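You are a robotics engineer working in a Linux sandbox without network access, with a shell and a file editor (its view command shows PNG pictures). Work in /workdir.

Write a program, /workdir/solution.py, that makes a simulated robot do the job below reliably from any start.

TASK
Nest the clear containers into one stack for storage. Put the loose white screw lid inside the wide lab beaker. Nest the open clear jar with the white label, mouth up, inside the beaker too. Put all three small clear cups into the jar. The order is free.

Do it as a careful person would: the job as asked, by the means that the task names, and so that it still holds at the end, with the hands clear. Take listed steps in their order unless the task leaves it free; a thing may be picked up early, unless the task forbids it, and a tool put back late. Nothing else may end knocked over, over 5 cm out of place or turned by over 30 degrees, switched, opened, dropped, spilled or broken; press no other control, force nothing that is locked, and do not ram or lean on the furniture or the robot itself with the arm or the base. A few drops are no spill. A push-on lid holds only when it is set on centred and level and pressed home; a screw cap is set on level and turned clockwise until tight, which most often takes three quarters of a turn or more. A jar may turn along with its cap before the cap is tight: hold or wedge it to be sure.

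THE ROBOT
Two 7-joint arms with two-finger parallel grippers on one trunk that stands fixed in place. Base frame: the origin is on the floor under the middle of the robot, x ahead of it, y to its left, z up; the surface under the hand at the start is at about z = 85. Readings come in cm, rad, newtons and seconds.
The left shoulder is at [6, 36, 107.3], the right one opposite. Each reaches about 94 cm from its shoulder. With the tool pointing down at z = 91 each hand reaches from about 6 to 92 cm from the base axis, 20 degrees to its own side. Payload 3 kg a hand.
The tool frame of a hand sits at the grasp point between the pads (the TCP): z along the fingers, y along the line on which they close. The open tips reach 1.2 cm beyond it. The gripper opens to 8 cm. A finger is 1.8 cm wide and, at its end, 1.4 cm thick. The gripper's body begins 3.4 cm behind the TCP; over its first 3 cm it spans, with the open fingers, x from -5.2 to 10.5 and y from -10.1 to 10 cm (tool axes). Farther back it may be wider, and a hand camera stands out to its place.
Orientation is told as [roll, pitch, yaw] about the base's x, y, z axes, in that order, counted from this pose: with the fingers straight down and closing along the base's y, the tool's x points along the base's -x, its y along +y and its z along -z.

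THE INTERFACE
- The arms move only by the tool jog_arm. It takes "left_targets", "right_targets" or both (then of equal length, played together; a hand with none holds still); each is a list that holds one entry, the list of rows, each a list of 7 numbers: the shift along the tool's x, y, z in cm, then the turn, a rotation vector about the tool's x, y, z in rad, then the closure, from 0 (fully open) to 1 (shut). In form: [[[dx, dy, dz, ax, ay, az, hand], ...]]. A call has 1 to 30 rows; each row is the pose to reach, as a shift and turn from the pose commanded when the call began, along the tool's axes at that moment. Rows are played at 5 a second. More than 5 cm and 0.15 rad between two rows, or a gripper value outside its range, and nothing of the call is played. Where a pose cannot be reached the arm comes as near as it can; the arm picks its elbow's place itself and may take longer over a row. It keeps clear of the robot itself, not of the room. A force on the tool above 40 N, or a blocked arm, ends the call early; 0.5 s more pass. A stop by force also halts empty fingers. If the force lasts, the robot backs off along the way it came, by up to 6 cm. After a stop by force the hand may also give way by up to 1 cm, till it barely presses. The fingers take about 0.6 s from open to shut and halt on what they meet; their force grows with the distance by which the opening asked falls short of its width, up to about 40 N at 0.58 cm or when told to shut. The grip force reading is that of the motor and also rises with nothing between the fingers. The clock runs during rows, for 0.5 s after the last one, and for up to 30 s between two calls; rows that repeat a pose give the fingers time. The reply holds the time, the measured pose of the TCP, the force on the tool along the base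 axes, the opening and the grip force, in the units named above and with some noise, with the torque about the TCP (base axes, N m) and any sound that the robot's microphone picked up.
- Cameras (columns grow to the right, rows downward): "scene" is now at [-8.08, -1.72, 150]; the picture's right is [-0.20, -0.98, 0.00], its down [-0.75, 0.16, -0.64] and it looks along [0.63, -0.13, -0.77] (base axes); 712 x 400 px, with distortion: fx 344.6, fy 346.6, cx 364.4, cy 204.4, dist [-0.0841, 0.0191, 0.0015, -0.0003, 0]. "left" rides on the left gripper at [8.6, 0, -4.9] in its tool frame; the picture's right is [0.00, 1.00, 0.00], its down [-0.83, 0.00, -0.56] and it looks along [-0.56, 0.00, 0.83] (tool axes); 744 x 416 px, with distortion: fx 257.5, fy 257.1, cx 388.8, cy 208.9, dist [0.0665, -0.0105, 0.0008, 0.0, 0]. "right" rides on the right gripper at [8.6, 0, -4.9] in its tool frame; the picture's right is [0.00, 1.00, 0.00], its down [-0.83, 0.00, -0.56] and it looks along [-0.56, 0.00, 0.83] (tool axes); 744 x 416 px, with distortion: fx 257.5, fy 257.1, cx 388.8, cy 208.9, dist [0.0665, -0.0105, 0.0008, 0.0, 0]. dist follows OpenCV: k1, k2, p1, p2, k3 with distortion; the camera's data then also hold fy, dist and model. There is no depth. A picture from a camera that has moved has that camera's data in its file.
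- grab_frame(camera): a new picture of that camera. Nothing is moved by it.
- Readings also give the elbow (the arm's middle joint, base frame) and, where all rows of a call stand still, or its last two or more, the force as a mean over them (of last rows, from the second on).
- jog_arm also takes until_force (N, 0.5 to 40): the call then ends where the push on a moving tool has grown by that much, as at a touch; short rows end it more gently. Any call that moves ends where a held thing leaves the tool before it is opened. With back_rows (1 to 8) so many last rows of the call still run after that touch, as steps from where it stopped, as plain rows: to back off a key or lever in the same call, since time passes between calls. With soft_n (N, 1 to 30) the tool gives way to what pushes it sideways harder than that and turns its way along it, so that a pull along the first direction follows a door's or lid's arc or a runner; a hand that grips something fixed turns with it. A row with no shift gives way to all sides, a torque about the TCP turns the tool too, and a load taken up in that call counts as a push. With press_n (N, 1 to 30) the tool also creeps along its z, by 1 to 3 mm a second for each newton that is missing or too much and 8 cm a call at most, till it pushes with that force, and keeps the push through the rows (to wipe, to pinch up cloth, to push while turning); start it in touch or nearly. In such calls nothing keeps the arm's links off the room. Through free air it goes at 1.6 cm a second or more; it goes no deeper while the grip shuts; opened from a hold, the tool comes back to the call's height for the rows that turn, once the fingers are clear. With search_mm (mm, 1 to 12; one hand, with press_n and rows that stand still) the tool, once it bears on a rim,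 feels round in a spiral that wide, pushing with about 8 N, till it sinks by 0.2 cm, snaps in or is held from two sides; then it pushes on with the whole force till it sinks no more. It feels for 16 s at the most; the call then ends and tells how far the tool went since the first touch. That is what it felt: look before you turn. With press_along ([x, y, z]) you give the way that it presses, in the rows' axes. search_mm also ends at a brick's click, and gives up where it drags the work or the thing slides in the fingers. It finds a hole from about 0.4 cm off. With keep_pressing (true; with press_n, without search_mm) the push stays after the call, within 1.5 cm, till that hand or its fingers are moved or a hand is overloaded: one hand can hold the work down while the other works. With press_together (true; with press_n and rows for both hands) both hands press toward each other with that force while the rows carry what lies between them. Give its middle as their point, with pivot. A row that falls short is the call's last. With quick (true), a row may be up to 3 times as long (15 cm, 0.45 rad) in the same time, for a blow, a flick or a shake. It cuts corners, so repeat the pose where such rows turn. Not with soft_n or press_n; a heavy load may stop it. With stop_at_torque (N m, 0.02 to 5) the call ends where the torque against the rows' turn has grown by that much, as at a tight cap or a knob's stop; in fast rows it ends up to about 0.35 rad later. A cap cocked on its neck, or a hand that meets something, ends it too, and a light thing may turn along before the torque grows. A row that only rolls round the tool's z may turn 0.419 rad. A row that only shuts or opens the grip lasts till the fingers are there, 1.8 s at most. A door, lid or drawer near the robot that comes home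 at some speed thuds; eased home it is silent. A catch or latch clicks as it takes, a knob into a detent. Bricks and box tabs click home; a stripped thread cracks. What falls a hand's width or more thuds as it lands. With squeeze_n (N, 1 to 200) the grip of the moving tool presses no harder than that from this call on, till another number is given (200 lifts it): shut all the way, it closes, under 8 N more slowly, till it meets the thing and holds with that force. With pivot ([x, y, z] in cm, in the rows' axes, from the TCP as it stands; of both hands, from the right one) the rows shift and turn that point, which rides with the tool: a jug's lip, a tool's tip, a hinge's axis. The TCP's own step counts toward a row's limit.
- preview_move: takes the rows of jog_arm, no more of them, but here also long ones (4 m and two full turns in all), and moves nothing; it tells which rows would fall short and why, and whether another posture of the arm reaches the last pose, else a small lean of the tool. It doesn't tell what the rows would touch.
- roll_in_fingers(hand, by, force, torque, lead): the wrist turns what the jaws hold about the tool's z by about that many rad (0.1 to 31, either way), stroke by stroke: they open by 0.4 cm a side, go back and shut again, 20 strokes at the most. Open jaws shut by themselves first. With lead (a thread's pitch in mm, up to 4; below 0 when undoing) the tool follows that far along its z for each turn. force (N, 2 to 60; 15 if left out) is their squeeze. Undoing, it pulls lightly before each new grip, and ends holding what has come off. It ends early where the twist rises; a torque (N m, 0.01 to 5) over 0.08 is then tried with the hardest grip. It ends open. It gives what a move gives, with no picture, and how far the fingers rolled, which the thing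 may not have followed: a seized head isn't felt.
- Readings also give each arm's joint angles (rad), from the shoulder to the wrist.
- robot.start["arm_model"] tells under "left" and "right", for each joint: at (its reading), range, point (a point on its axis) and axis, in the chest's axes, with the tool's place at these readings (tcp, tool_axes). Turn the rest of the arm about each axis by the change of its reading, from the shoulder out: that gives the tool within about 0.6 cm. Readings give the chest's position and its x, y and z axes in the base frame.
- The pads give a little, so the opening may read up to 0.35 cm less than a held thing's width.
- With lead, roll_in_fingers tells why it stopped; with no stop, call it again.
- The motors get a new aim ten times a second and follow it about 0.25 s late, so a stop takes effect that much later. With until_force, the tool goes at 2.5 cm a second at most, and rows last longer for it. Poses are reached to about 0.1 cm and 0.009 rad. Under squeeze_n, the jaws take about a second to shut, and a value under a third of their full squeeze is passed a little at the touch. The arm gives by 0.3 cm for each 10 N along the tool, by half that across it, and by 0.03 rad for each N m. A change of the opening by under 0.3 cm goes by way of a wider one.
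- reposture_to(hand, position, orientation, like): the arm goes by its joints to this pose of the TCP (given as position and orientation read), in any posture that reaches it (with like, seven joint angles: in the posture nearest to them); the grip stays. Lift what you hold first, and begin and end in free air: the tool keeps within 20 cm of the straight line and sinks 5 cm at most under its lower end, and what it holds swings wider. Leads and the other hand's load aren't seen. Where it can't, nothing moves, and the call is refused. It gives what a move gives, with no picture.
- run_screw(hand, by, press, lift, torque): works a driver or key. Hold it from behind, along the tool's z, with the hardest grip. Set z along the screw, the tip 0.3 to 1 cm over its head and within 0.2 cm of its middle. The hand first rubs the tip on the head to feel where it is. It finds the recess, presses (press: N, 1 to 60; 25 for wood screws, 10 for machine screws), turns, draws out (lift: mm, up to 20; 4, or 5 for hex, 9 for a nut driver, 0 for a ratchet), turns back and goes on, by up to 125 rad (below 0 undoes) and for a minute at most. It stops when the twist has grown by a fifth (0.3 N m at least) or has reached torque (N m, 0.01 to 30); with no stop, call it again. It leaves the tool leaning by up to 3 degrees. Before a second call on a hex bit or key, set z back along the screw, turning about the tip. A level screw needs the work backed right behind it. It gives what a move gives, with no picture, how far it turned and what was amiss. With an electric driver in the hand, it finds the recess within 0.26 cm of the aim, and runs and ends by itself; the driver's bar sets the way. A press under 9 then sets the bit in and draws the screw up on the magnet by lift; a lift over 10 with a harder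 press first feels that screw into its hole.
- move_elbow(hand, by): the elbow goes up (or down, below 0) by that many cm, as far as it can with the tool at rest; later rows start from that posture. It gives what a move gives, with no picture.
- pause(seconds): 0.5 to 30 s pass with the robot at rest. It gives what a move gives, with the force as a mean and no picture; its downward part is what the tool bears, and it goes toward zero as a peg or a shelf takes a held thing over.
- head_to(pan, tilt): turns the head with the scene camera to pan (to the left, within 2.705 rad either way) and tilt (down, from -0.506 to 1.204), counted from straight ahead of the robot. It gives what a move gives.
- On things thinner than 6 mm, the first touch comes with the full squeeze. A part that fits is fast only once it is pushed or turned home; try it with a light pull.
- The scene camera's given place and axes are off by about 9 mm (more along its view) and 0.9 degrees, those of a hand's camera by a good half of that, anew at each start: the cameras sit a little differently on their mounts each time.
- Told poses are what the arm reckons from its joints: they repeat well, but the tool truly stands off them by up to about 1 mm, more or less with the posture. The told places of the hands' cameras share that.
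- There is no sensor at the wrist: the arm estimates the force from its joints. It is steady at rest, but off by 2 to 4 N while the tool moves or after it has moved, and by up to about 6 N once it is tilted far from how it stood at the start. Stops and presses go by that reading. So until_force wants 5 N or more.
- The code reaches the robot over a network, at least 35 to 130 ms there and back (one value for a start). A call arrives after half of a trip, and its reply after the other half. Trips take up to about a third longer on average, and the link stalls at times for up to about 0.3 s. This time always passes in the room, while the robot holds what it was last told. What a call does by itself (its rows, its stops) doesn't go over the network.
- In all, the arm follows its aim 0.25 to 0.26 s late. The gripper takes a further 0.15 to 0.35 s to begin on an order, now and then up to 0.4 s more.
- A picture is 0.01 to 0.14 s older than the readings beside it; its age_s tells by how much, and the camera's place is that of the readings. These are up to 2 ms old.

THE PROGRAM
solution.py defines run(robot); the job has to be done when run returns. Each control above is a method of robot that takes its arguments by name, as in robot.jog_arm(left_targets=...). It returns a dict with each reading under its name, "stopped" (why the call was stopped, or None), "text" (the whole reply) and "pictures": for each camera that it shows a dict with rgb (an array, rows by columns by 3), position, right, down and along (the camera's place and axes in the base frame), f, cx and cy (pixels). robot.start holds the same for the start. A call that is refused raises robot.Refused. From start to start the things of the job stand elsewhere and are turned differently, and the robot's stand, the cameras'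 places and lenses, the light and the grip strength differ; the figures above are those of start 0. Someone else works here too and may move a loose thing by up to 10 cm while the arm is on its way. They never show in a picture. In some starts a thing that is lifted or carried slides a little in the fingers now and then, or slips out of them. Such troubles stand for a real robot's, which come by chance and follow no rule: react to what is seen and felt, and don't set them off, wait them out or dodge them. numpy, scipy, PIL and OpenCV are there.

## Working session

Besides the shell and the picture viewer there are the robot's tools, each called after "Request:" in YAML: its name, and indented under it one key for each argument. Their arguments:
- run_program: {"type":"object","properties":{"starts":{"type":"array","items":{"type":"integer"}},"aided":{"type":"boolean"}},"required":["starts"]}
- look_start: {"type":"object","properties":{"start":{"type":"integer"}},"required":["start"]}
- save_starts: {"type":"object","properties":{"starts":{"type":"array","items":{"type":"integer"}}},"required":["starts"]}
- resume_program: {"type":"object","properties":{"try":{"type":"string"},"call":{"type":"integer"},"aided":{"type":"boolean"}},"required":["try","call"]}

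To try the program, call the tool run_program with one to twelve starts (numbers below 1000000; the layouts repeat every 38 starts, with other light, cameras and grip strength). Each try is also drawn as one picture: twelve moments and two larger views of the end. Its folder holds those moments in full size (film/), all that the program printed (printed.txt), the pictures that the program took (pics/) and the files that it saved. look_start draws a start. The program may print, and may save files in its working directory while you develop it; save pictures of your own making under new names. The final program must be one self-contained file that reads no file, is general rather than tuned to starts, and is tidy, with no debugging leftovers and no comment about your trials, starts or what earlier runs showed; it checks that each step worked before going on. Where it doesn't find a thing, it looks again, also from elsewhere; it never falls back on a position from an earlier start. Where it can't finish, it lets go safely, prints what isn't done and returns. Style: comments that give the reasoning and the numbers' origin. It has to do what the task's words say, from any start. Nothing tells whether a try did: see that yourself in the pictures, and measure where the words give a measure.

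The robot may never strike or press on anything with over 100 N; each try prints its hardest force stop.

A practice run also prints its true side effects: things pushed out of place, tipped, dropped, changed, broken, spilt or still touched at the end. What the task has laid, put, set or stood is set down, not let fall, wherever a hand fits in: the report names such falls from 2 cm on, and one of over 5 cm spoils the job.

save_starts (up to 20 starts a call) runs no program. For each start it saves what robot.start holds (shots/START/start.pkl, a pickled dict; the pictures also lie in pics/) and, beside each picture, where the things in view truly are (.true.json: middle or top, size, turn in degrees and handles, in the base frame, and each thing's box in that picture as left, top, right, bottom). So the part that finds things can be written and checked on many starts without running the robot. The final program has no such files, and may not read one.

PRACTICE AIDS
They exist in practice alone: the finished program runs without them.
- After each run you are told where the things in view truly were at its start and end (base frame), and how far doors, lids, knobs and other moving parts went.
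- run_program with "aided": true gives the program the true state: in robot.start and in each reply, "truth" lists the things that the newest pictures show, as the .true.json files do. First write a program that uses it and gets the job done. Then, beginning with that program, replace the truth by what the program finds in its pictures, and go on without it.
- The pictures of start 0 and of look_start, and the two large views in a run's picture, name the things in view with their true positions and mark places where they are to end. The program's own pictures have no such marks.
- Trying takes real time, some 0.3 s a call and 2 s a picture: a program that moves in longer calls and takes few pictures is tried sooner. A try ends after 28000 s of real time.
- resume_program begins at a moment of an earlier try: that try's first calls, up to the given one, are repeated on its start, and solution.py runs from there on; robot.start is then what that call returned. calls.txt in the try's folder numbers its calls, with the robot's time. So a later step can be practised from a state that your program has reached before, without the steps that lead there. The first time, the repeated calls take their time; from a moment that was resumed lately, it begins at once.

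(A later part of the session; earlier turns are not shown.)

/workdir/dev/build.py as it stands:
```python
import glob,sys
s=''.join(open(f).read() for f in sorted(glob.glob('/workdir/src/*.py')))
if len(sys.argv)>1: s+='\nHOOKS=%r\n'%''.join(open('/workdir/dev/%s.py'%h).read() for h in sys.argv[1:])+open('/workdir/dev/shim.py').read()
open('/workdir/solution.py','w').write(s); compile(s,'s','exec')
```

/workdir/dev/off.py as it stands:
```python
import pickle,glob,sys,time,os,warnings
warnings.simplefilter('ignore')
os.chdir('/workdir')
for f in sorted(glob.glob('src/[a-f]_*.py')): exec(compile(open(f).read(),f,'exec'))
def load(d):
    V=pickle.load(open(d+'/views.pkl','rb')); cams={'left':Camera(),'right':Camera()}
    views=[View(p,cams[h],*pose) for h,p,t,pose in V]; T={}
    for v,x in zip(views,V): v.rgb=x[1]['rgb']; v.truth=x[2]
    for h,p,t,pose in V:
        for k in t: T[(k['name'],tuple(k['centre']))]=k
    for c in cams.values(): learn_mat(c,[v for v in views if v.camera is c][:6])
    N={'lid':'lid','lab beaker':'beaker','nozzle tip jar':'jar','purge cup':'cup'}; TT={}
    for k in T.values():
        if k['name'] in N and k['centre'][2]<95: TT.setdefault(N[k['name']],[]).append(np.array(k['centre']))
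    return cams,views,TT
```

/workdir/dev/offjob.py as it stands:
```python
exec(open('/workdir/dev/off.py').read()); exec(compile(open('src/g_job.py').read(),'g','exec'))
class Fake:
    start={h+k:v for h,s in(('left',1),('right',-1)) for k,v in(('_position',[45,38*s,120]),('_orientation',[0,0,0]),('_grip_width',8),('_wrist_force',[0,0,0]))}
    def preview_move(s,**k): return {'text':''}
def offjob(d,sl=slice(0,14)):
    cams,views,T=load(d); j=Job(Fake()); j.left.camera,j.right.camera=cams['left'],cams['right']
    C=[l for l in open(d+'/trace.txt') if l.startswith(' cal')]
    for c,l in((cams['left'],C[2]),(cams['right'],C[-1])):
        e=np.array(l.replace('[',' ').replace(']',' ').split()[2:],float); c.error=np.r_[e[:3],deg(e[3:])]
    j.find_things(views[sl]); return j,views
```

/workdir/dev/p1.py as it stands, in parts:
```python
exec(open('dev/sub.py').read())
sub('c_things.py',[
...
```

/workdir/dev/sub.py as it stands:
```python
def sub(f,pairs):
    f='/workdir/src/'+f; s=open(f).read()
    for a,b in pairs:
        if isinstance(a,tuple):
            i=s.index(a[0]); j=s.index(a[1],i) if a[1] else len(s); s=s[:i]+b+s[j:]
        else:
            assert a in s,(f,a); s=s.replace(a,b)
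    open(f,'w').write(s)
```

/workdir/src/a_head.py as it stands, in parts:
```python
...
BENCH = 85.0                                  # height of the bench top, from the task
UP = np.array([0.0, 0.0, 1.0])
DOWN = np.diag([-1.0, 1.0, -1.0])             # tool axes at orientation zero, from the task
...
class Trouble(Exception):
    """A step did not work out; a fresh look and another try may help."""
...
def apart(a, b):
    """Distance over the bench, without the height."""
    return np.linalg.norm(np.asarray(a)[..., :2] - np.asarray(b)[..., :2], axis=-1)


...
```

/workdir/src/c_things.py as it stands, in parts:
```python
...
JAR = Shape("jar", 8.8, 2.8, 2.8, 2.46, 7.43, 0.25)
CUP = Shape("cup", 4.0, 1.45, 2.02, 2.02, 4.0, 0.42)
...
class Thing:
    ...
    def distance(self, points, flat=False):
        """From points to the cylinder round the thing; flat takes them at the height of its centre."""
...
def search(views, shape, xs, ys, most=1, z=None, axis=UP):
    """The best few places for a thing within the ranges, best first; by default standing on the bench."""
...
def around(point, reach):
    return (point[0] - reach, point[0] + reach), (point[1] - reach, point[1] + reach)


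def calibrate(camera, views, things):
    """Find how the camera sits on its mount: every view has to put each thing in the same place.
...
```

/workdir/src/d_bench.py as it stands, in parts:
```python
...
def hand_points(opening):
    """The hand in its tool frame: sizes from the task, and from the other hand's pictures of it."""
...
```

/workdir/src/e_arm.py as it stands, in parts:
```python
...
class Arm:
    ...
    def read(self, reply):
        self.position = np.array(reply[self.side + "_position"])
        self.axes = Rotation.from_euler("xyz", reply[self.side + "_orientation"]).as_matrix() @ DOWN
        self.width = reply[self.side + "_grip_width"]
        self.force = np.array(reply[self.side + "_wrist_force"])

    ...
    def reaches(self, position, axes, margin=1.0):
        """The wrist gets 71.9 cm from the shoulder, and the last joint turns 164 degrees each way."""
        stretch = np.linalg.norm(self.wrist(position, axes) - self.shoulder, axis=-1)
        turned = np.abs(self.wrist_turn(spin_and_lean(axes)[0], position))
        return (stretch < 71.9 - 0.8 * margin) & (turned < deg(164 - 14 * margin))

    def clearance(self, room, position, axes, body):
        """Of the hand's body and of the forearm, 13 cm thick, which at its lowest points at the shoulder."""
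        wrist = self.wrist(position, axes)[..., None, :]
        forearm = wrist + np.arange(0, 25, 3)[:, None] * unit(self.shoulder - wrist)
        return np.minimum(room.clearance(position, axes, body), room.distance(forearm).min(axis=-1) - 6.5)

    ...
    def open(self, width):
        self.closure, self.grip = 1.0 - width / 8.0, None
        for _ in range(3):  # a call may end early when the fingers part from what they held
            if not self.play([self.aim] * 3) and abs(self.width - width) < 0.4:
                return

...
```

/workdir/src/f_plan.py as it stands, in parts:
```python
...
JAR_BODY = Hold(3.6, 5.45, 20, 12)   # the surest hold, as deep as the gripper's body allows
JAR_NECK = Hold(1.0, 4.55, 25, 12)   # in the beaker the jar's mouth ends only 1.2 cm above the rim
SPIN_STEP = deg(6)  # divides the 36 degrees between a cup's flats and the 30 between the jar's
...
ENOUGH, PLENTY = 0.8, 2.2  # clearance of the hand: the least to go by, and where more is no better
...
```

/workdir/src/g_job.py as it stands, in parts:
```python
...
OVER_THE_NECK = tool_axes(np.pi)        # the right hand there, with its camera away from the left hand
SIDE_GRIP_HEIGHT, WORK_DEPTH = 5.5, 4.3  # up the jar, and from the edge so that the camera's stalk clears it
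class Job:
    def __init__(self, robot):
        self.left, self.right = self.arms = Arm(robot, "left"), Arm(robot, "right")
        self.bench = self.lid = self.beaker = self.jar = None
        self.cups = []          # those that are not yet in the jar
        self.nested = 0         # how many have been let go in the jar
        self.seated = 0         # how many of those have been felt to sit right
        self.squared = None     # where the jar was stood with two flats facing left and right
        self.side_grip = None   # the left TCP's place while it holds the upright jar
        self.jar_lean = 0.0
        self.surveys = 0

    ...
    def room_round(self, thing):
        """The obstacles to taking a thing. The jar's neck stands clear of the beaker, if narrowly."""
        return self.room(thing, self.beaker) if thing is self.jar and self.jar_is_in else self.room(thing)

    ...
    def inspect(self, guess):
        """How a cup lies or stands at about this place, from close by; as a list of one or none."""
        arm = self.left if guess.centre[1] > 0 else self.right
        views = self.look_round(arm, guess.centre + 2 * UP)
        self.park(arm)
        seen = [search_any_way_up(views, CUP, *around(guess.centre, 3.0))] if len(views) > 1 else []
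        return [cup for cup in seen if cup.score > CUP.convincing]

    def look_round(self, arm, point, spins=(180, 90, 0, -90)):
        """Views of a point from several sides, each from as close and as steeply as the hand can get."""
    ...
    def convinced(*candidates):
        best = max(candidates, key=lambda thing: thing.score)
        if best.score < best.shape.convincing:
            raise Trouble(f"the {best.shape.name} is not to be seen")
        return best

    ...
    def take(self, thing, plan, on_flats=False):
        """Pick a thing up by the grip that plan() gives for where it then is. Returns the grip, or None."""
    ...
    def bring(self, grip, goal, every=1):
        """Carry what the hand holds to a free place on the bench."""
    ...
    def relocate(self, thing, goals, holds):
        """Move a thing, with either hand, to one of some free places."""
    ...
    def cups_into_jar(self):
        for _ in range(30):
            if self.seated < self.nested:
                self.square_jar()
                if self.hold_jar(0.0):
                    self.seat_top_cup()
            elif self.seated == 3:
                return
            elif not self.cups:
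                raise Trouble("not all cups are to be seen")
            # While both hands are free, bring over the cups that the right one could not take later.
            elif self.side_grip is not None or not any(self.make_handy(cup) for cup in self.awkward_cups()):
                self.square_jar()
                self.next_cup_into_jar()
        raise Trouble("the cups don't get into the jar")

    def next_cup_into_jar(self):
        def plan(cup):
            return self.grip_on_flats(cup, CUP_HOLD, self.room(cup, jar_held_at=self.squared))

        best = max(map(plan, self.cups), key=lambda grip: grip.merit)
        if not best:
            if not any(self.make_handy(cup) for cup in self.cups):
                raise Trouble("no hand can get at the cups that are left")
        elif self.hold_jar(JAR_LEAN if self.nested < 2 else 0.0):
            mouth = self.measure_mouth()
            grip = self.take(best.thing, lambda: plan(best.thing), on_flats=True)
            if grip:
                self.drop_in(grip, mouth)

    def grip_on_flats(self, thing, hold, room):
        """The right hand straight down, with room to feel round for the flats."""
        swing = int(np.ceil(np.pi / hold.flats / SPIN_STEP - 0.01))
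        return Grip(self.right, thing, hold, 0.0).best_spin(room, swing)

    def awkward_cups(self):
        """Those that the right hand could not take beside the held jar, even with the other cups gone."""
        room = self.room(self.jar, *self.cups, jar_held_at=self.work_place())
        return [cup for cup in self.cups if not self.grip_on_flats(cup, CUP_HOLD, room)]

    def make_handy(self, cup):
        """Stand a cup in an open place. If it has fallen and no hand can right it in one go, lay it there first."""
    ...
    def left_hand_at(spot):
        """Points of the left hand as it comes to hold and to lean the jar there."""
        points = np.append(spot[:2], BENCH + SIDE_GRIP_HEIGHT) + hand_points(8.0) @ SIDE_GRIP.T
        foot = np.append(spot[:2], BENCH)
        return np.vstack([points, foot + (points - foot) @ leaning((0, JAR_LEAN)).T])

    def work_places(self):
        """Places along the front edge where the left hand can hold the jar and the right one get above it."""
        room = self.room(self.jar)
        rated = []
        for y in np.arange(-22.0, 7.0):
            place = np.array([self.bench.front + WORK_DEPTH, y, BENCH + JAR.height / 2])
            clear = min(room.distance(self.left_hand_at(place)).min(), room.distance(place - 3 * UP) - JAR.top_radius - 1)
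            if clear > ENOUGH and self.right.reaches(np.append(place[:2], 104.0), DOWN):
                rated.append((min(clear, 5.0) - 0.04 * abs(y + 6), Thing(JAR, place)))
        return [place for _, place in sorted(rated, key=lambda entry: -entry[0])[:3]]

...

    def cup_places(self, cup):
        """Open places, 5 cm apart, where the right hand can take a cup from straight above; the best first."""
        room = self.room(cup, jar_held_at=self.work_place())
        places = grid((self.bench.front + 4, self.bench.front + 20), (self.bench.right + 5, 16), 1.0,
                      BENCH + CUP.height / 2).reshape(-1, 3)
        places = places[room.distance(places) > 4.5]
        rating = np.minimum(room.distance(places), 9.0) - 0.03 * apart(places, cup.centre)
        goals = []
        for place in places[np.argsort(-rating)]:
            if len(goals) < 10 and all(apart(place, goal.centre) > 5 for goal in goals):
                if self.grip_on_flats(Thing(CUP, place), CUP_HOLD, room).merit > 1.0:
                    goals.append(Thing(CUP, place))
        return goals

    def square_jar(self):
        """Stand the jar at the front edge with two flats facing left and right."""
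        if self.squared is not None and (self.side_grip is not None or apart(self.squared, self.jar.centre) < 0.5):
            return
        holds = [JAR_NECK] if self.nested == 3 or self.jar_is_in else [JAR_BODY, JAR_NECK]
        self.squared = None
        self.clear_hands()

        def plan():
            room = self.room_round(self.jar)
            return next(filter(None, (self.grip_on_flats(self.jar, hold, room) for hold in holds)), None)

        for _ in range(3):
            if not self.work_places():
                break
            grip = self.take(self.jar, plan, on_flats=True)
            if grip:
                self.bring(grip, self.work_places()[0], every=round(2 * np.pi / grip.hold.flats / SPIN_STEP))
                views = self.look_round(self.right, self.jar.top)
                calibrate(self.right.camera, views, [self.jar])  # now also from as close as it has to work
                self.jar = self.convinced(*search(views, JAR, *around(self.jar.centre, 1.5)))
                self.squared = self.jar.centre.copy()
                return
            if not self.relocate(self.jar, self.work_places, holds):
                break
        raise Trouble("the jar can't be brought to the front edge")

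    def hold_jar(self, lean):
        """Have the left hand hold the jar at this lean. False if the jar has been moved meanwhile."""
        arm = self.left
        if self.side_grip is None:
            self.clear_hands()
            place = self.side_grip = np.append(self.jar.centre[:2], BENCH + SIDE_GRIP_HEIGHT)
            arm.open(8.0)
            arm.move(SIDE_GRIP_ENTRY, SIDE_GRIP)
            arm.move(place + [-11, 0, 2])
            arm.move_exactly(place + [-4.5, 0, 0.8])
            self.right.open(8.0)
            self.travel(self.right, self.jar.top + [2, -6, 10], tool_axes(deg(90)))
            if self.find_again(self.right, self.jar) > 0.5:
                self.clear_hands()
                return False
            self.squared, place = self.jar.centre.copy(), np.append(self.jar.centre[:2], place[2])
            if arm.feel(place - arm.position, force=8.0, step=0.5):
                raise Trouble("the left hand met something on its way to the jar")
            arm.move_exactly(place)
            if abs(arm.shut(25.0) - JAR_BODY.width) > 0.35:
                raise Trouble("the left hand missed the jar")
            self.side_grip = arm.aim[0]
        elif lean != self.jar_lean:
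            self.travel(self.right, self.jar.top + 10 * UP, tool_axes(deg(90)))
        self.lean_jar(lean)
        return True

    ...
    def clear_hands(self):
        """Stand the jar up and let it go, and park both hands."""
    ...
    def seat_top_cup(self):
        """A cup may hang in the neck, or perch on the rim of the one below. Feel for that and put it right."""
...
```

```bash
cd /workdir && cat > dev/p2.py <<'E'
exec(open('dev/sub.py').read())
sub('g_job.py',[
('''        self.squared = None     # where''','''        self.work_places = []   # where the jar could be held for the cups, the best first
        self.squared = None     # where'''),
(("    def work_places(self)","    def cup_places"),'''    def choose_work_places(self):
        """Places along the front edge where the left hand can hold the jar, the right one can get above it,
        and few cups have to be moved for that."""
        room = self.room(self.jar)
        rated = []
        for y in np.arange(-22.0, 7.0, 2.0):
            place = np.array([self.bench.front + WORK_DEPTH, y, BENCH + JAR.height / 2])
            clear = min(room.distance(self.left_hand_at(place)).min(), room.distance(place - 3 * UP) - JAR.top_radius - 1,
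                        room.clearance(place + [0, -4.7, 3.2], OVER_THE_NECK, hand_points(6.0)) + 0.5)
            if clear > ENOUGH and self.right.reaches(np.append(place[:2], 104.0), DOWN):
                rated.append((min(clear, 3.0) - 0.04 * abs(y + 6) - len(self.awkward_cups(place)), Thing(JAR, place)))
        self.work_places = [place for _, place in sorted(rated, key=lambda entry: -entry[0])[:3]]

    @property
    def work_place(self):
        """Where the jar is held, or is going to be."""
        if self.squared is not None:
            return self.squared
        return next((place.centre for place in self.work_places), None)

'''),
("    def awkward_cups(self):","    def awkward_cups(self, jar_place):"),
("jar_held_at=self.work_place())\n        return [cup","jar_held_at=jar_place)\n        return [cup"),
("self.work_place()","self.work_place"),
(("        for _ in range(30):\n","    def next_cup_into_jar"),'''        for _ in range(30):
            if self.seated == 3:
                return
            if self.seated == self.nested and not self.cups:
                raise Trouble("not all cups are to be seen")
            if self.side_grip is None:
                if self.squared is None or apart(self.squared, self.jar.centre) > 0.5:
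                    self.squared = None
                    self.choose_work_places()
                # While both hands are free, bring over the cups that the right one could not take later.
                if any(self.make_handy(cup) for cup in self.awkward_cups(self.work_place)):
                    continue
            if self.squared is None:
                self.square_jar()
            elif self.seated == self.nested:
                self.next_cup_into_jar()
            elif self.hold_jar(0.0):
                self.seat_top_cup()
        raise Trouble("the cups don't get into the jar")

'''),
(("        if self.squared is not None and (self.side_grip","    def hold_jar"),'''        holds = [JAR_NECK] if self.nested == 3 or self.jar_is_in else [JAR_BODY, JAR_NECK]

        def plan():
            room = self.room_round(self.jar)
            return next(filter(None, (self.grip_on_flats(self.jar, hold, room) for hold in holds)), None)

        self.clear_hands()
        grip = self.take(self.jar, plan, on_flats=True) if self.work_places else None
        if grip:
            self.bring(grip, self.work_places[0], every=round(2 * np.pi / grip.hold.flats / SPIN_STEP))
            views = self.look_round(self.right, self.jar.top)
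            calibrate(self.right.camera, views, [self.jar])  # now also from as close as it has to work
            self.jar = self.convinced(*search(views, JAR, *around(self.jar.centre, 1.5)))
            self.squared = self.jar.centre.copy()
        # Out of the right hand's reach from straight above, it is first brought nearer, or a cup out of its way.
        elif not (self.relocate(self.jar, lambda: self.work_places, holds)
                  or any(self.make_handy(cup) for cup in sorted(self.cups, key=lambda cup: apart(cup.centre, self.jar.centre)))):
            raise Trouble("the jar can't be brought to the front edge")

'''),
("return [cup for cup in seen if cup.score > CUP.convincing]","return [cup for cup in seen if cup.score > (1.0 if cup.upright else 1.2) * CUP.convincing]"),
])
E
python3 dev/p2.py && python3 dev/build.py hooks && cat > dev/t18.py <<'E'
import sys,time; exec(open('/workdir/dev/offjob.py').read())
for d in sys.argv[1:]:
    j,views=offjob('runs/'+d)
    j.lid.centre=j.beaker.centre.copy(); t=time.time(); j.choose_work_places()
    print(d,'work',[p.centre[1] for p in j.work_places],[c.centre[:2].round() for c in j.awkward_cups(j.work_place)],'%.1fs'%(time.time()-t))
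E
python3 dev/t18.py 057_start{8,19}
```

```text
057_start8 work [np.float64(4.0), np.float64(6.0), np.float64(-4.0)] [array([77., -1.]), array([89.,  1.])] 6.8s
057_start19 work [np.float64(-4.0), np.float64(-2.0), np.float64(-6.0)] [array([67., -7.])] 5.6s
```

Request:
run_program:
  starts: [15,8,1,26,6,19]
  aided: true

```text
start 15: the program ran to its end; ended at 2013 s after 1414 calls; force stops 0; side effects: none; picture: runs/070_start15/film.png
truly, at the start (base frame, cm): lid middle [71.0, -3.0, 85.7], turned -90.0 degrees; lab beaker middle [75.6, 10.7, 89.7], turned 45.0 degrees; nozzle tip jar middle [87.0, 9.0, 89.4], turned -90.0 degrees; purge cup middle [86.0, 2.2, 87.0], turned -144.0 degrees; purge cup middle [80.6, -32.7, 87.0], turned -17.0 degrees; purge cup middle [88.6, -11.8, 87.0], turned -15.0 degrees; nozzle tip middle [84.0, 24.5, 86.5], turned -90.0 degrees; nozzle tip middle [84.0, 28.0, 86.5], turned -90.0 degrees; nozzle tip middle [84.0, 21.0, 86.5], turned -90.0 degrees
truly, at the end (base frame, cm): lab beaker middle [75.6, 10.7, 89.7], turned 45.0 degrees; nozzle tip jar middle [70.3, -3.8, 89.4], turned -39.0 degrees; purge cup middle [70.3, -3.7, 90.1], turned 41.0 degrees; purge cup middle [73.3, -22.6, 87.0], turned -37.0 degrees
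truly, parts that move: lab balance tare button slides from 0 (shut) to 2 (open) mm: -0 at the start, -0 to -0 on the way, -0 at the end; lab balance side door slides from 0 (shut) to 108 (open) mm: 0 at the start, 0 to 0 on the way, 0 at the end; white print button slides from 0 (shut) to 4 (open) mm: -0 at the start, -0 to -0 on the way, -0 at the end; printer power switch turns from 0 (shut) to 90 (open) degrees: 90 at the start, 90 to 90 on the way, 90 at the end; degreaser spray bottle trigger turns from 0 (shut) to 20 (open) degrees: -0 at the start, -0 to -0 on the way, -0 at the end
stock l(71,-3)e+7+6+5s75 b(76,11)e+14+12+5s70 j(87,9)e+1+6+0s75 c(89,-12)e+16+2+0s82 c(86,2)e+15+6+0s75 c(81,-33)e+16-3+0s58
 102 lid l t0 ; 139 jar l t27 ; 170 cup l t27 ; 205 jar r t0 yaw-0; mouth j(70,-7)e+11+12+7; 282 cup r t0 yaw-0; neck J0/15 -2-4 87.4 t0 y8; neck J0/15 -1-4 87.4 t0 y8; neck J0/15 -2-4 87.4 t0 y8; neck J0/15 -2-4 87.4 t0 y8; neck J0/15 -2-4 87.4 t0 y8; neck J0/15 -2-4 87.4 t0 y8; neck J0/15 -2-4 87.4 t0 y8;Looking again: a cup sticks in the jar's neck
 insp(89,29)s43
 insp(95,-6)s38
 insp(89,36)s33
stock l(76,11)e+7+7+5s63 b(76,11)e+12+12+5s68 j(70,-6)e+6+9+0s65 c(75,-18)e+13+3+0s82 c(89,-12)e+22+2+0s81
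 mouth j(70,-5)e+1+11-4; neck J0/16 -2-4 87.4 t0 y9; neck J0/16 -2-4 87.4 t0 y9; neck J0/16 -1-4 87.4 t0 y9; neck J0/15 -2-4 87.4 t0 y8; neck J0/15 -2-4 87.4 t0 y8; neck J0/15 -2-5 87.4 t0 y8; neck J0/15 -2-5 87.4 t0 y8;Looking again: a cup sticks in the jar's neck
 insp(89,29)s46
 insp(94,-7)s36 c(95,-8)e+639+371+0 s55 az1.0 h0 T0
stock l(76,11)e+6+6+5s66 b(76,11)e+14+10+5s68 j(70,-5)e+4+2+0s67 c(75,-18)e+13+3+0s82 c(89,-12)e+18+2+0s80 c(95,-8)e+639+371+0s55
 883 cup r t0 yaw-2; neck J0/15 +0-4 87.5 t3 y6|+0-2 90.2 t5 y9; neck J0/15 +0+1 87.4 t1 y4|+0+1 90.1 t1 y8; neck J0/15 +1+2 87.4 t1 y3|+1+1 90.1 t2 y7; neck J0/15 +2+1 87.4 t1 y3|+1+1 90.1 t1 y8; neck J0/15 -1-2 87.4 t1 y1|-1-1 90.1 t2 y5; neck J0/15 +0-2 87.5 t1 y1|+0-1 90.1 t2 y4; neck J0/15 +0+2 87.4 t0 y33|+0+1 90.1 t1 y1;Looking again: a cup sticks in the jar's neck
 insp(89,29)s39
 insp(88,-24)s38
 insp(94,-7)s38
 insp(89,35)s34
stock l(76,11)e+6+6+5s63 b(76,11)e+14+10+5s71 j(70,-5)e+4+1+0s64 c(89,-12)e+20-0+0s82
 1200 cup r t22 ; neck J0/15 +0+0 87.4 t0 y33|+0+0 90.1 t0 y1; neck J0/15 +0+2 87.4 t1 y33|+0+2 90.1 t1 y2; neck J0/15 +0+2 87.4 t0 y33|+0+2 90.1 t2 y1; neck J0/15 +0+2 87.4 t0 y32|+0+1 90.1 t1 y0; neck J0/15 +0-2 87.4 t0 y33|+0-1 90.1 t2 y35; neck J0/15 +1-2 87.4 t1 y33|+0-1 90.1 t2 y35; neck J0/15 +0+2 87.4 t0 y34|+0+2 90.1 t3 y0;Looking again: a cup sticks in the jar's neck
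Looking again: the left hand stopped: out of reach
Looking again: the left hand stopped: out of reach
Looking again: the left hand stopped: out of reach
Looking again: the left hand stopped: out of reach
Looking again: the left hand stopped: out of reach
Looking again: the left hand stopped: out of reach
Looking again: the left hand stopped: out of reach
Looking again: the left hand stopped: out of reach
Not done: only 0 of the 3 cups sit in the jar; the jar is not in the beaker

start 8: the program ran to its end; ended at 3315 s after 2323 calls; force stops 0; side effects: none; picture: runs/070_start8/film.png
truly, at the start (base frame, cm): lid middle [71.0, 2.0, 85.7], turned -90.0 degrees; lab beaker middle [71.6, 20.3, 89.7], turned 161.0 degrees; nozzle tip jar middle [88.6, -6.3, 89.4], turned 90.0 degrees; purge cup middle [77.2, -0.8, 87.0], turned 10.0 degrees; purge cup middle [89.3, 1.5, 87.0], turned -74.0 degrees; purge cup middle [75.9, -11.7, 87.0], turned 82.0 degrees
truly, at the end (base frame, cm): lab beaker middle [71.6, 20.3, 89.7], turned 161.0 degrees; nozzle tip jar middle [69.6, -6.0, 89.4], turned 46.0 degrees; purge cup middle [69.5, -6.1, 87.4], turned -56.0 degrees; purge cup middle [69.5, -6.1, 90.1], turned 164.0 degrees; purge cup middle [69.6, -6.1, 92.8], turned 133.0 degrees
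truly, parts that move: lab balance tare button slides from 0 (shut) to 2 (open) mm: -0 at the start, -0 to -0 on the way, -0 at the end; lab balance side door slides from 0 (shut) to 108 (open) mm: 0 at the start, 0 to 0 on the way, 0 at the end; white print button slides from 0 (shut) to 4 (open) mm: -0 at the start, -0 to -0 on the way, -0 at the end; printer power switch turns from 0 (shut) to 90 (open) degrees: 90 at the start, 90 to 90 on the way, 90 at the end; degreaser spray bottle trigger turns from 0 (shut) to 20 (open) degrees: -0 at the start, -0 to -0 on the way, -0 at the end
4 t0 y5|+0+0 90.1 t1 y9|+0+1 92.8 t0 y9; neck J0/14 -1+0 87.4 t0 y25|-1+0 90.1 t0 y29|+0+0 92.8 t1 y23;Looking again: a cup sticks in the jar's neck
 insp(89,33)s43
 insp(94,-2)s37 c(95,-3)e+2551+326-40 s53 az1.0 h0 T0
 insp(89,42)s35
 insp(88,-18)s33
stock l(71,20)e-15-4+5s66 b(71,20)e-27+2+5s65 j(69,-6)e-6+5+0s52 c(95,-3)e+2551+326-40s53
 1209 jar r t0 yaw+1;Looking again: the jar is not to be seen
 insp(89,34)s44
 insp(94,-2)s40
 insp(88,-19)s36
 insp(89,42)s35
stock l(71,20)e-15-2+5s66 b(71,20)e-27+4+5s68 j(70,-6)e-13+2+0s52
 1376 jar r t0 yaw+1;Looking again: the right hand stopped: stopped in row 9 (right hand): the arm was blocked; the commanded pose is now the measured one
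Looking again: the right hand stopped: stopped in row 2 (right hand): the arm was blocked; the commanded pose is now the measured one
Looking again: the right hand stopped: stopped in row 22 (right hand): the arm was blocked (forearm on something outside); the commanded pose is now the measured one
 insp(89,34)s45
 insp(95,-1)s37
 insp(88,-19)s36
 insp(89,42)s34
stock l(71,20)e-15-4+5s65 b(71,20)e-25+2+5s69 j(70,-6)e-5-0+0s52
 neck J0/15 +0+0 87.4 t0 y33|+0+0 90.1 t0 y1|+0+0 92.8 t0 y32; neck J0/15 +1+1 87.4 t1 y26|+1+1 90.1 t1 y30|+0+0 92.8 t0 y21; neck J0/15 +0+1 87.4 t0 y1|+0+1 90.1 t0 y6|+0+1 92.8 t0 y35; neck J0/14 +0+0 87.4 t0 y1|+0+0 90.1 t1 y5|+0+1 92.8 t1 y3; neck J0/14 +0+0 87.4 t0 y34|+0+0 90.1 t2 y2|+1+1 92.8 t2 y0; neck J1/15 -1+2 87.5 t1 y31|-1+1 90.1 t1 y35|-1+1 92.8 t0 y33; neck J0/14 +0-1 87.5 t1 y27|+0-1 90.1 t2 y31|+1+0 92.8 t1 y1;Looking again: a cup sticks in the jar's neck
 insp(89,33)s43
 insp(94,-3)s38
 insp(88,-18)s36
 insp(89,42)s35
stock l(71,20)e-17-4+5s65 b(71,20)e-27+2+5s67 j(69,-7)e-11+6+0s54
 1886 jar r t0 yaw+1;Looking again: the jar is not to be seen
 insp(89,34)s45
 insp(94,-2)s38
 insp(89,37)s34
 insp(88,-18)s32
stock l(71,20)e-17-2+5s66 b(71,20)e-27+2+5s65 j(69,-6)e-11+4+0s50
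 2042 jar r t0 yaw+1;Looking again: the jar is not to be seen
 insp(89,34)s43
 insp(95,-3)s39 c(95,-3)e+2567+273-40 s51 az1.0 h0 T0
Looking again: the right hand stopped: out of reach
 insp(89,34)s44
 insp(94,-2)s37
 insp(88,-19)s35
Looking again: the right hand stopped: stopped in row 11 (right hand): the arm was blocked; the commanded pose is now the measured one
Looking again: the right hand stopped: stopped in row 5 (right hand): the arm was blocked; the commanded pose is now the measured one
Not done: only 1 of the 3 cups sit in the jar; the jar is not in the beaker

start 1: the program ran to its end; ended at 2482 s after 1694 calls; force stops 0; side effects: none; picture: runs/070_start1/film.png
truly, at the start (base frame, cm): lid middle [71.0, 2.0, 85.7], turned -90.0 degrees; lab beaker middle [74.0, 15.7, 89.7], turned 42.0 degrees; nozzle tip jar middle [80.5, -5.7, 89.4], turned 80.0 degrees; purge cup middle [78.5, 1.2, 87.0], turned -98.0 degrees; purge cup middle [88.7, -5.5, 87.0], turned 103.0 degrees; purge cup middle [88.7, 4.3, 87.0], turned -6.0 degrees
truly, at the end (base frame, cm): lab beaker middle [74.0, 15.7, 89.7], turned 42.0 degrees; nozzle tip jar middle [69.4, -6.0, 89.4], turned 73.0 degrees; purge cup middle [69.5, -6.1, 92.8], turned -168.0 degrees; purge cup middle [69.6, -6.1, 87.4], turned -85.0 degrees; purge cup middle [69.5, -6.1, 90.1], turned -85.0 degrees
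truly, parts that move: lab balance tare button slides from 0 (shut) to 2 (open) mm: -0 at the start, -0 to -0 on the way, -0 at the end; lab balance side door slides from 0 (shut) to 108 (open) mm: 0 at the start, 0 to 0 on the way, 0 at the end; white print button slides from 0 (shut) to 4 (open) mm: -0 at the start, -0 to -0 on the way, -0 at the end; printer power switch turns from 0 (shut) to 90 (open) degrees: 90 at the start, 90 to 90 on the way, 90 at the end; degreaser spray bottle trigger turns from 0 (shut) to 20 (open) degrees: -0 at the start, -0 to -0 on the way, -0 at the end
0/15 +1+4 87.4 t0 y19; neck J0/15 +2+4 87.4 t0 y19; neck J0/15 +1+4 87.4 t0 y19; neck J0/15 +1+4 87.4 t0 y19; neck J0/15 +2+4 87.4 t0 y19;Looking again: a cup sticks in the jar's neck
 insp(89,34)s45
 insp(94,-2)s38 c(95,-3)e+2499+224-40 s55 az1.0 h0 T0
stock l(74,16)e-9-4+5s65 b(74,16)e-3+5+5s67 j(70,-6)e-13+5+0s65 c(74,-22)e-11-5+0s81 c(69,-27)e-9-8+0s58 c(95,-3)e+2499+224-40s55
 mouth j(70,-7)e-6+4+10; 640 cup r t0 yaw+0; neck J0/15 +1+3 87.4 t0 y20|+0-3 91.5 t8 y18; neck J0/15 +1+3 87.4 t0 y21|+0-3 91.5 t8 y18; neck J0/15 +1+3 87.4 t0 y21|+0-3 91.5 t8 y19; neck J0/14 +0+3 87.4 t0 y21|-1-3 91.4 t8 y19; seat 87.5 90.2; 838 cup r t0 yaw-2; neck J0/15 +0+1 87.4 t0 y20|+0+1 90.1 t3 y19|+0+0 92.8 t2 y15; neck J0/15 -1-1 87.5 t1 y9|-1-1 90.1 t1 y9|-1+0 92.9 t2 y24; neck J0/15 -1+0 87.5 t1 y18|-1+0 90.1 t0 y17|-1+0 92.9 t1 y2; neck J0/15 +1+0 87.4 t0 y0|+1+1 90.1 t1 y0|-1+0 93.8 t14 y18; neck J2/13 +0+0 87.4 t2 y1|+0-1 90.0 t2 y0|+0-1 92.6 t0 y0; neck J1/13 +0-1 87.4 t1 y1|+0-2 90.1 t1 y0|+0-1 92.8 t2 y0; neck J1/13 +0-1 87.5 t1 y2|+0-1 90.1 t1 y1|+1+0 92.8 t4 y1;Looking again: a cup sticks in the jar's neck
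 insp(89,34)s46
 insp(94,-2)s37 c(95,-3)e+2582+408-40 s49 az1.0 h0 T0
 insp(89,40)s36
 insp(88,-19)s33
stock l(74,16)e-5-2+5s66 b(74,16)e+1+7+5s68 j(69,-7)e-13+4+0s57 c(95,-3)e+2582+408-40s49
 1162 jar r t0 yaw-2; neck J0/13 +0+0 87.4 t0 y29|+0+0 90.1 t0 y28|+0+0 92.8 t0 y28; neck J1/13 -1-1 87.5 t2 y24|-1+0 90.1 t2 y23|+0+0 92.8 t1 y19; neck J0/13 +0-1 87.5 t1 y18|+0+0 90.1 t1 y18|+0+0 92.8 t0 y20; neck J0/13 +2+2 87.5 t4 y35|+1+1 90.2 t3 y35|-1+0 92.9 t4 y29; neck J1/13 +0+1 87.4 t0 y5|+0+1 90.1 t0 y5|+0+2 92.8 t2 y1; neck J1/14 -1-1 87.4 t1 y7|-1-1 90.1 t1 y6|+0+0 92.8 t1 y6; neck J0/13 +1-2 87.5 t2 y5|+1-1 90.1 t2 y5|+0+0 92.7 t2 y6;Looking again: a cup sticks in the jar's neck
 insp(89,34)s45
 insp(88,-18)s38
 insp(94,-2)s37
 insp(87,-14)s33
stock l(74,16)e-7-4+5s64 b(74,16)e-1+7+5s67 j(70,-6)e-5+2+0s51
 neck J0/13 +0+1 87.4 t0 y7|+0+1 90.1 t0 y6|+0+1 92.8 t0 y7; neck J0/13 +0+0 87.4 t0 y28|+0+0 90.1 t1 y27|+0+0 92.8 t1 y30; neck J0/13 +0-2 87.5 t2 y22|+0-2 90.1 t2 y22|+0-1 92.8 t2 y31; neck J0/13 +2-5 87.6 t6 y22|+1-2 90.2 t7 y22|-1+1 92.9 t6 y31; neck J1/14 +0+1 87.5 t0 y28|+0+1 90.1 t1 y28|+0+1 92.8 t1 y2; neck J1/14 +2+2 87.5 t2 y23|+1+1 90.2 t2 y23|+0+1 93.0 t2 y7; neck J0/13 +1-1 87.4 t1 y23|+1-1 90.1 t1 y23|+0-1 92.8 t1 y12;Looking again: a cup sticks in the jar's neck
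Not done: only 1 of the 3 cups sit in the jar; the jar is not in the beaker

start 26: the program ran to its end; ended at 1246 s after 866 calls; force stops 0; side effects: none; picture: runs/070_start26/film.png
truly, at the start (base frame, cm): lid middle [71.0, -3.0, 85.7], turned -90.0 degrees; lab beaker middle [76.0, 7.2, 89.7], turned -90.0 degrees; nozzle tip jar middle [77.5, 16.1, 89.4], turned 32.0 degrees; purge cup middle [79.3, -0.7, 87.0], turned -59.0 degrees; purge cup middle [71.3, -26.3, 87.0], turned -57.0 degrees; purge cup middle [67.5, -33.5, 87.0], turned -13.0 degrees; sponge middle [86.0, -21.0, 86.6]
truly, at the end (base frame, cm): lab beaker middle [76.0, 7.2, 89.7], turned -90.0 degrees; nozzle tip jar middle [69.7, -5.6, 89.4], turned 45.0 degrees; purge cup middle [79.3, -10.0, 87.0], turned -148.0 degrees; purge cup middle [69.8, -5.7, 90.2], turned -130.0 degrees; purge cup middle [69.8, -5.8, 87.5], turned -25.0 degrees
truly, parts that move: lab balance tare button slides from 0 (shut) to 2 (open) mm: -0 at the start, -0 to -0 on the way, -0 at the end; lab balance side door slides from 0 (shut) to 108 (open) mm: 0 at the start, 0 to 0 on the way, 0 at the end; white print button slides from 0 (shut) to 4 (open) mm: -0 at the start, -0 to -0 on the way, -0 at the end; printer power switch turns from 0 (shut) to 90 (open) degrees: 90 at the start, 90 to 90 on the way, 90 at the end; degreaser spray bottle trigger turns from 0 (shut) to 20 (open) degrees: -0 at the start, -0 to -0 on the way, -0 at the end
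6 c(68,-33)e+0+1+0 s59 az1.0 h0 T0
stock l(71,-3)e-10-9+5s71 b(76,7)e-9-30+5s55 j(77,16)e-13-11+0s61 c(71,-27)e-10-21+0s81 c(79,-1)e-10-11+0s78 c(68,-33)e+0+1+0s59
 151 lid l t0 ; again l b(76,7)e-6-32+5 off0.0
 183 cup r t27 ; 210 jar l t-10 ; again r j(70,-10)e-13+2+0 off5.6
 265 jar r t0 yaw-1; mouth j(70,-7)e-1+12+7; 343 cup r t0 yaw+0; neck J1/15 -2-7 87.6 t9 y17; neck J1/15 -2-7 87.6 t9 y17; neck J1/15 -2-7 87.6 t8 y17; neck J1/15 -2-7 87.6 t8 y18; neck J1/15 -2-7 87.6 t8 y18; neck J1/15 -2-7 87.6 t8 y18; neck J1/15 -2-7 87.6 t8 y18;Looking again: a cup sticks in the jar's neck
Looking again: the right hand stopped: stopped in row 23 (right hand): the arm was blocked (forearm on something outside); the commanded pose is now the measured one
Looking again: the left hand stopped: stopped in row 6 (right hand): the arm was blocked; the commanded pose is now the measured one
Looking again: the left hand stopped: stopped in row 2 (right hand): the arm was blocked (forearm on something outside); the commanded pose is now the measured one
 insp(89,28)s42
 insp(94,-7)s37 c(95,-8)e+1558+167+0 s51 az1.0 h0 T0
stock l(76,7)e-11-9+5s59 b(76,7)e-9-30+5s56 j(70,-6)e-18-4+0s60 c(71,-26)e-10-19+0s81 c(79,-10)e-14-11+0s78 c(95,-8)e+1558+167+0s51
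 665 cup r t0 yaw-0; seat 87.4 90.2;Looking again: the right hand stopped: out of reach
 insp(89,28)s46
 insp(94,-7)s38
 insp(88,-23)s36
stock l(76,7)e-11-13+5s59 b(76,7)e-9-30+5s57 j(70,-6)e-11-11+0s57 c(79,-10)e-12-9+0s79
Looking again: the right hand stopped: out of reach
Looking again: the right hand stopped: stopped in row 17 (right hand): the arm was blocked; the commanded pose is now the measured one
Looking again: the left hand stopped: stopped in row 3 (right hand): the arm was blocked (forearm on something outside); the commanded pose is now the measured one
Looking again: the left hand stopped: stopped in row 2 (right hand): the arm was blocked (forearm on something outside); the commanded pose is now the measured one
Looking again: the left hand stopped: stopped in row 3 (right hand): the arm was blocked; the commanded pose is now the measured one
Looking again: the left hand stopped: stopped in row 2 (right hand): the arm was blocked; the commanded pose is now the measured one
Looking again: the left hand stopped: stopped in row 2 (right hand): the arm was blocked (forearm on something outside); the commanded pose is now the measured one
Not done: only 1 of the 3 cups sit in the jar; the jar is not in the beaker

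start 6: the program ran to its end; ended at 1609 s after 1087 calls; force stops 0; side effects: none; picture: runs/070_start6/film.png
truly, at the start (base frame, cm): lid middle [71.0, 2.0, 85.7], turned -90.0 degrees; lab beaker middle [83.2, 3.5, 89.7], turned 19.0 degrees; nozzle tip jar middle [75.9, 33.2, 89.4], turned 9.0 degrees; purge cup middle [77.2, 20.0, 87.0], turned -163.0 degrees; purge cup middle [94.0, -28.1, 87.0], turned 19.0 degrees; purge cup middle [69.7, -13.2, 87.0], turned 98.0 degrees
truly, at the end (base frame, cm): lab beaker middle [83.2, 3.5, 89.7], turned 19.0 degrees; nozzle tip jar middle [69.8, 4.1, 89.4], turned 15.0 degrees; purge cup middle [69.8, 4.2, 90.1], turned 149.0 degrees; purge cup middle [69.7, -13.2, 87.0], turned 98.0 degrees
truly, parts that move: lab balance tare button slides from 0 (shut) to 2 (open) mm: -0 at the start, -0 to -0 on the way, -0 at the end; lab balance side door slides from 0 (shut) to 108 (open) mm: 0 at the start, 0 to 0 on the way, 0 at the end; white print button slides from 0 (shut) to 4 (open) mm: -0 at the start, -0 to -0 on the way, -0 at the end; printer power switch turns from 0 (shut) to 90 (open) degrees: 90 at the start, 90 to 90 on the way, 90 at the end; degreaser spray bottle trigger turns from 0 (shut) to 20 (open) degrees: -0 at the start, -0 to -0 on the way, -0 at the end
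stock l(71,2)e-10+6+5s76 b(83,4)e+7+14+5s67 j(76,33)e-14+4+0s67 c(70,-13)e-4+1+0s84 c(77,20)e-8+11+0s81 c(94,-28)e-0+3+0s63
 98 lid l t22 ; 133 cup l t27 ; 160 cup r t33 ; 191 jar l t0 ; 232 jar r t0 yaw-0; again r j(71,-2)e-2+9+0 off6.5
 304 jar r t0 yaw+0; 383 cup r t0 yaw+0; seat 87.6; 463 cup r t0 yaw+0; neck J0/15 +1-4 87.5 t4 y6|+0-2 90.2 t6 y7; neck J0/15 +1+3 87.4 t1 y6|+1+2 90.1 t3 y6; neck J0/15 +1+3 87.4 t1 y7|+1+2 90.1 t4 y7; neck J0/15 +2+2 87.4 t1 y5|+1+2 90.1 t4 y6; neck J0/15 -1-2 87.4 t1 y4|-1-1 90.1 t2 y4; neck J0/15 +1-2 87.4 t0 y4|+1-1 90.1 t3 y4; neck J0/15 +1+3 87.4 t0 y4|+1+2 90.1 t3 y3;Looking again: a cup sticks in the jar's neck
 insp(89,34)s45
 insp(95,-2)s37
 insp(89,43)s36
 insp(88,-19)s36
stock l(83,4)e-15+9+5s65 b(83,4)e+9+14+5s65 j(70,4)e-6+5+0s65 c(70,-13)e-3-1+0s85
 neck J0/15 +1+3 87.4 t0 y3|+1+2 90.1 t3 y3; neck J0/15 -1+3 87.4 t1 y7|+0+2 90.1 t4 y6; neck J0/15 +1+3 87.4 t1 y6|+1+2 90.1 t4 y6; neck J0/15 +2+3 87.4 t1 y6|+2+2 90.1 t4 y6; neck J0/15 +0-2 87.4 t1 y6|+0-1 90.1 t3 y6; neck J0/15 -1-3 87.4 t0 y6|-1-2 90.1 t3 y7; neck J0/15 +0+3 87.4 t1 y5|+0+2 90.1 t3 y5;Looking again: a cup sticks in the jar's neck
 insp(89,34)s47
 insp(89,44)s37
 insp(95,-1)s35
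 insp(88,-19)s35
stock l(83,4)e-15+7+5s63 b(83,4)e+7+14+5s63 j(70,4)e-14+1+0s62 c(70,-13)e-4+5+0s83
Looking again: the left hand stopped: out of reach
Looking again: the left hand stopped: out of reach
Looking again: the left hand stopped: out of reach
Looking again: the left hand stopped: out of reach
Looking again: the left hand stopped: out of reach
Looking again: the left hand stopped: out of reach
Looking again: the left hand stopped: out of reach
Looking again: the left hand stopped: out of reach
Looking again: the left hand stopped: out of reach
Looking again: the left hand stopped: out of reach
Not done: only 1 of the 3 cups sit in the jar; the jar is not in the beaker

start 19: the program ran to its end; ended at 827 s after 534 calls; force stops 0; side effects: none; picture: runs/070_start19/film.png
truly, at the start (base frame, cm): lid middle [61.0, -8.0, 85.7], turned -90.0 degrees; lab beaker middle [59.7, 13.4, 89.7], turned 7.0 degrees; nozzle tip jar middle [64.0, 3.2, 89.4], turned 157.0 degrees; purge cup middle [67.5, -7.4, 87.0], turned 6.0 degrees; purge cup middle [64.9, -25.1, 87.0], turned 107.0 degrees; purge cup middle [58.8, -26.1, 87.0], turned 69.0 degrees; nozzle tip middle [74.0, 19.5, 86.5], turned -90.0 degrees; nozzle tip middle [74.0, 16.0, 86.5], turned -90.0 degrees; nozzle tip middle [74.0, 23.0, 86.5], turned -90.0 degrees; nozzle tip middle [74.0, 12.5, 86.5], turned -90.0 degrees; sponge middle [76.0, -26.0, 86.6]; lid middle [86.0, -12.0, 97.3], turned -90.0 degrees; lab balance tare button middle [84.4, 26.0, 91.1], slid to -0.0 (shut 0.0, open 0.2); degreaser spray bottle trigger middle [93.0, -34.9, 103.0], turned to -0.0 degrees (shut 0.0, open 20.0)
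truly, at the end (base frame, cm): lid middle [59.8, 13.4, 86.1], turned -114.0 degrees; lab beaker middle [59.7, 13.4, 89.7], turned 6.0 degrees; nozzle tip jar middle [59.7, 13.4, 91.3], turned 75.0 degrees; purge cup middle [59.8, 13.4, 94.7], turned -54.0 degrees; purge cup middle [59.8, 13.4, 89.3], turned 118.0 degrees; purge cup middle [59.8, 13.4, 92.0], turned -22.0 degrees; lot card middle [67.0, 50.0, 85.0], turned -86.0 degrees; pre-inked stamp middle [74.5, 47.0, 88.7], turned -85.0 degrees
truly, parts that move: lab balance tare button slides from 0 (shut) to 2 (open) mm: -0 at the start, -0 to -0 on the way, -0 at the end; degreaser spray bottle trigger turns from 0 (shut) to 20 (open) degrees: -0 at the start, -0 to -0 on the way, -0 at the end; lab balance side door slides from 0 (shut) to 108 (open) mm: 0 at the start, 0 to 0 on the way, 0 at the end; white print button slides from 0 (shut) to 4 (open) mm: -0 at the start, -0 to -0 on the way, -0 at the end; printer power switch turns from 0 (shut) to 90 (open) degrees: 90 at the start, 90 to 90 on the way, 90 at the end
stock l(61,-8)e-2+3+5s79 b(60,13)e+16+1+5s77 j(64,3)e-6+6+0s72 c(65,-25)e+1-3+0s86 c(67,-7)e-1+4+0s83 c(59,-26)e-0-4+0s75
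 96 lid l t0 ; again r c(64,-16)e+2+9+0 off9.4
 143 cup r t0 ; 180 jar r t0 yaw-0; 255 cup r t0 yaw+0; seat 87.6; mouth j(60,-7)e-2+16+5; 333 cup r t0 yaw-3; seat 87.6 90.2; again r c(69,-14)e-7+13+0 off0.4
 409 cup r t0 yaw-2; seat 87.4 90.1 92.7; 467 jar l t0 ;stock b(60,13)e+17+1+5s69 j(60,13)e-0+9+0s60
Done.
```

```bash
cd /workdir/runs && grep -m8 -E "cup_in_neck|rub_down" 070_start15/trace.txt | cut -c1-130; echo; grep -m3 -B1 "out of reach" 070_start15/trace.txt | cut -c1-150; grep -m1 -B2 "out of reach" 070_start6/trace.txt | cut -c1-150; echo; grep -m3 -B3 "blocked" 070_start26/trace.txt | cut -c1-150; echo; grep -m1 -B3 "blocked" 070_start8/trace.txt | cut -c1-150; grep -m2 -B1 "out of reach" 070_start26/trace.txt | cut -c1-150
```

```text
304 r 69.79 -5.90 100.28 s90 l0,-0 w1.88 f-1,1,2 open<cup_in_neck<seat_top_cup 
305 r 69.79 -5.92 103.20 s90 l-0,-0 w1.88 f-2,0,2 shift<cup_in_neck<seat_top_cup 
307 r 69.81 -5.91 101.99 s90 l0,-0 w1.88 f-0,1,1 travel<finger_into_neck<rub_down 
308 r 69.87 -9.26 101.97 s-180 l0,-0 w1.88 f-2,1,0 travel<finger_into_neck<rub_down 
309 r 69.81 -9.33 97.02 s-180 l0,-0 w1.88 f-2,0,1 travel<finger_into_neck<rub_down 
310 r 69.84 -9.32 96.93 s-180 l0,-0 w6.05 f-2,1,1 open<finger_into_neck<rub_down 
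311 r 69.88 -9.30 95.52 s-180 l0,-0 w6.05 f-0,-0,2 move_exactly<finger_into_neck<rub_down 
312 r 69.84 -9.30 93.60 s-180 l0,-0 w6.05 f-1,0,2 feel<finger_into_neck<rub_down 

1405 l 47.48 0.53 109.99 s0 l80,-0 w7.98 f-2,1,1 clear_hands<let_go<run 
1406 l 46.68 17.50 114.29 s-0 l44,-0 w7.98 f-1,0,2 park<clear_hands<let_go out of reach
1407 l 46.69 17.65 114.26 s-0 l44,-0 w7.98 f-1,1,1 park<clear_hands<let_go out of reach
1408 l 46.70 17.68 114.26 s-0 l44,-0 w7.98 f-1,1,0 park<clear_hands<let_go out of reach
1072 l 58.75 4.04 92.46 s0 l80,0 w7.98 f0,1,-0 hold_jar<cups_into_jar<work 
1073 l 65.15 3.92 91.51 s1 l79,1 w7.98 f2,1,-1 move_exactly<hold_jar<cups_into_jar 
1074 l 65.15 3.93 91.50 s1 l79,1 w7.98 f2,1,-1 move_exactly<hold_jar<cups_into_jar out of reach

524 r 69.81 -9.48 96.67 s-180 l0,-0 w1.81 f1,-2,1 open<cup_in_neck<seat_top_cup 
525 r 69.72 -9.49 99.69 s-180 l0,-0 w1.81 f2,-1,2 shift<cup_in_neck<seat_top_cup 
527 r 69.78 -9.51 102.02 s-180 l0,-0 w1.81 f1,0,0 travel<park<clear_hands 
528 r 44.89 -37.92 102.03 s0 l0,0 w1.81 f0,-1,-0 travel<park<clear_hands stopped in row 23 (right hand): the arm was blocked (forearm
529 l 69.64 -6.10 90.73 s0 l80,0 w7.98 f6,-3,-2 open<clear_hands<let_go 
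530 l 58.62 -5.96 92.77 s-0 l80,0 w7.98 f8,-4,-2 clear_hands<let_go<run 
531 l 47.17 -0.02 110.29 s-0 l80,0 w7.98 f7,-2,-1 clear_hands<let_go<run 
532 l 46.36 17.07 114.47 s-0 l44,-0 w7.98 f4,-1,-1 park<clear_hands<let_go stopped in row 6 (right hand): the arm was blocked; the comm
533 l 46.27 17.87 114.77 s-1 l43,-0 w7.98 f2,-2,-1 park<clear_hands<let_go stopped in row 2 (right hand): the arm was blocked (forearm 

1394 r 69.61 -6.06 98.77 s0 l-0,-0 w7.96 f0,0,1 _look<look_round<square_jar 
 cal 3 [ 0.13 -0.34 -1.62] [-0.13 -0.25 -0.13]
1396 r 69.62 -6.10 101.95 s0 l0,0 w7.96 f0,2,0 travel<park<clear_hands 
1397 r 47.16 -35.25 102.09 s1 l1,0 w7.96 f-0,2,-1 travel<park<clear_hands stopped in row 9 (right hand): the arm was blocked; the comm
716 r 69.60 -7.80 101.92 s90 l0,-0 w8.00 f0,-1,1 travel<take<next_cup_into_jar 
717 r 76.37 -9.47 101.94 s129 l0,-0 w8.00 f-1,-0,1 travel<take<next_cup_into_jar out of reach
--
853 r 69.61 -7.79 101.99 s90 l0,-0 w8.00 f-1,1,1 travel<take<next_cup_into_jar 
854 r 76.49 -9.62 101.99 s129 l0,0 w8.00 f-2,-1,1 travel<take<next_cup_into_jar out of reach
```

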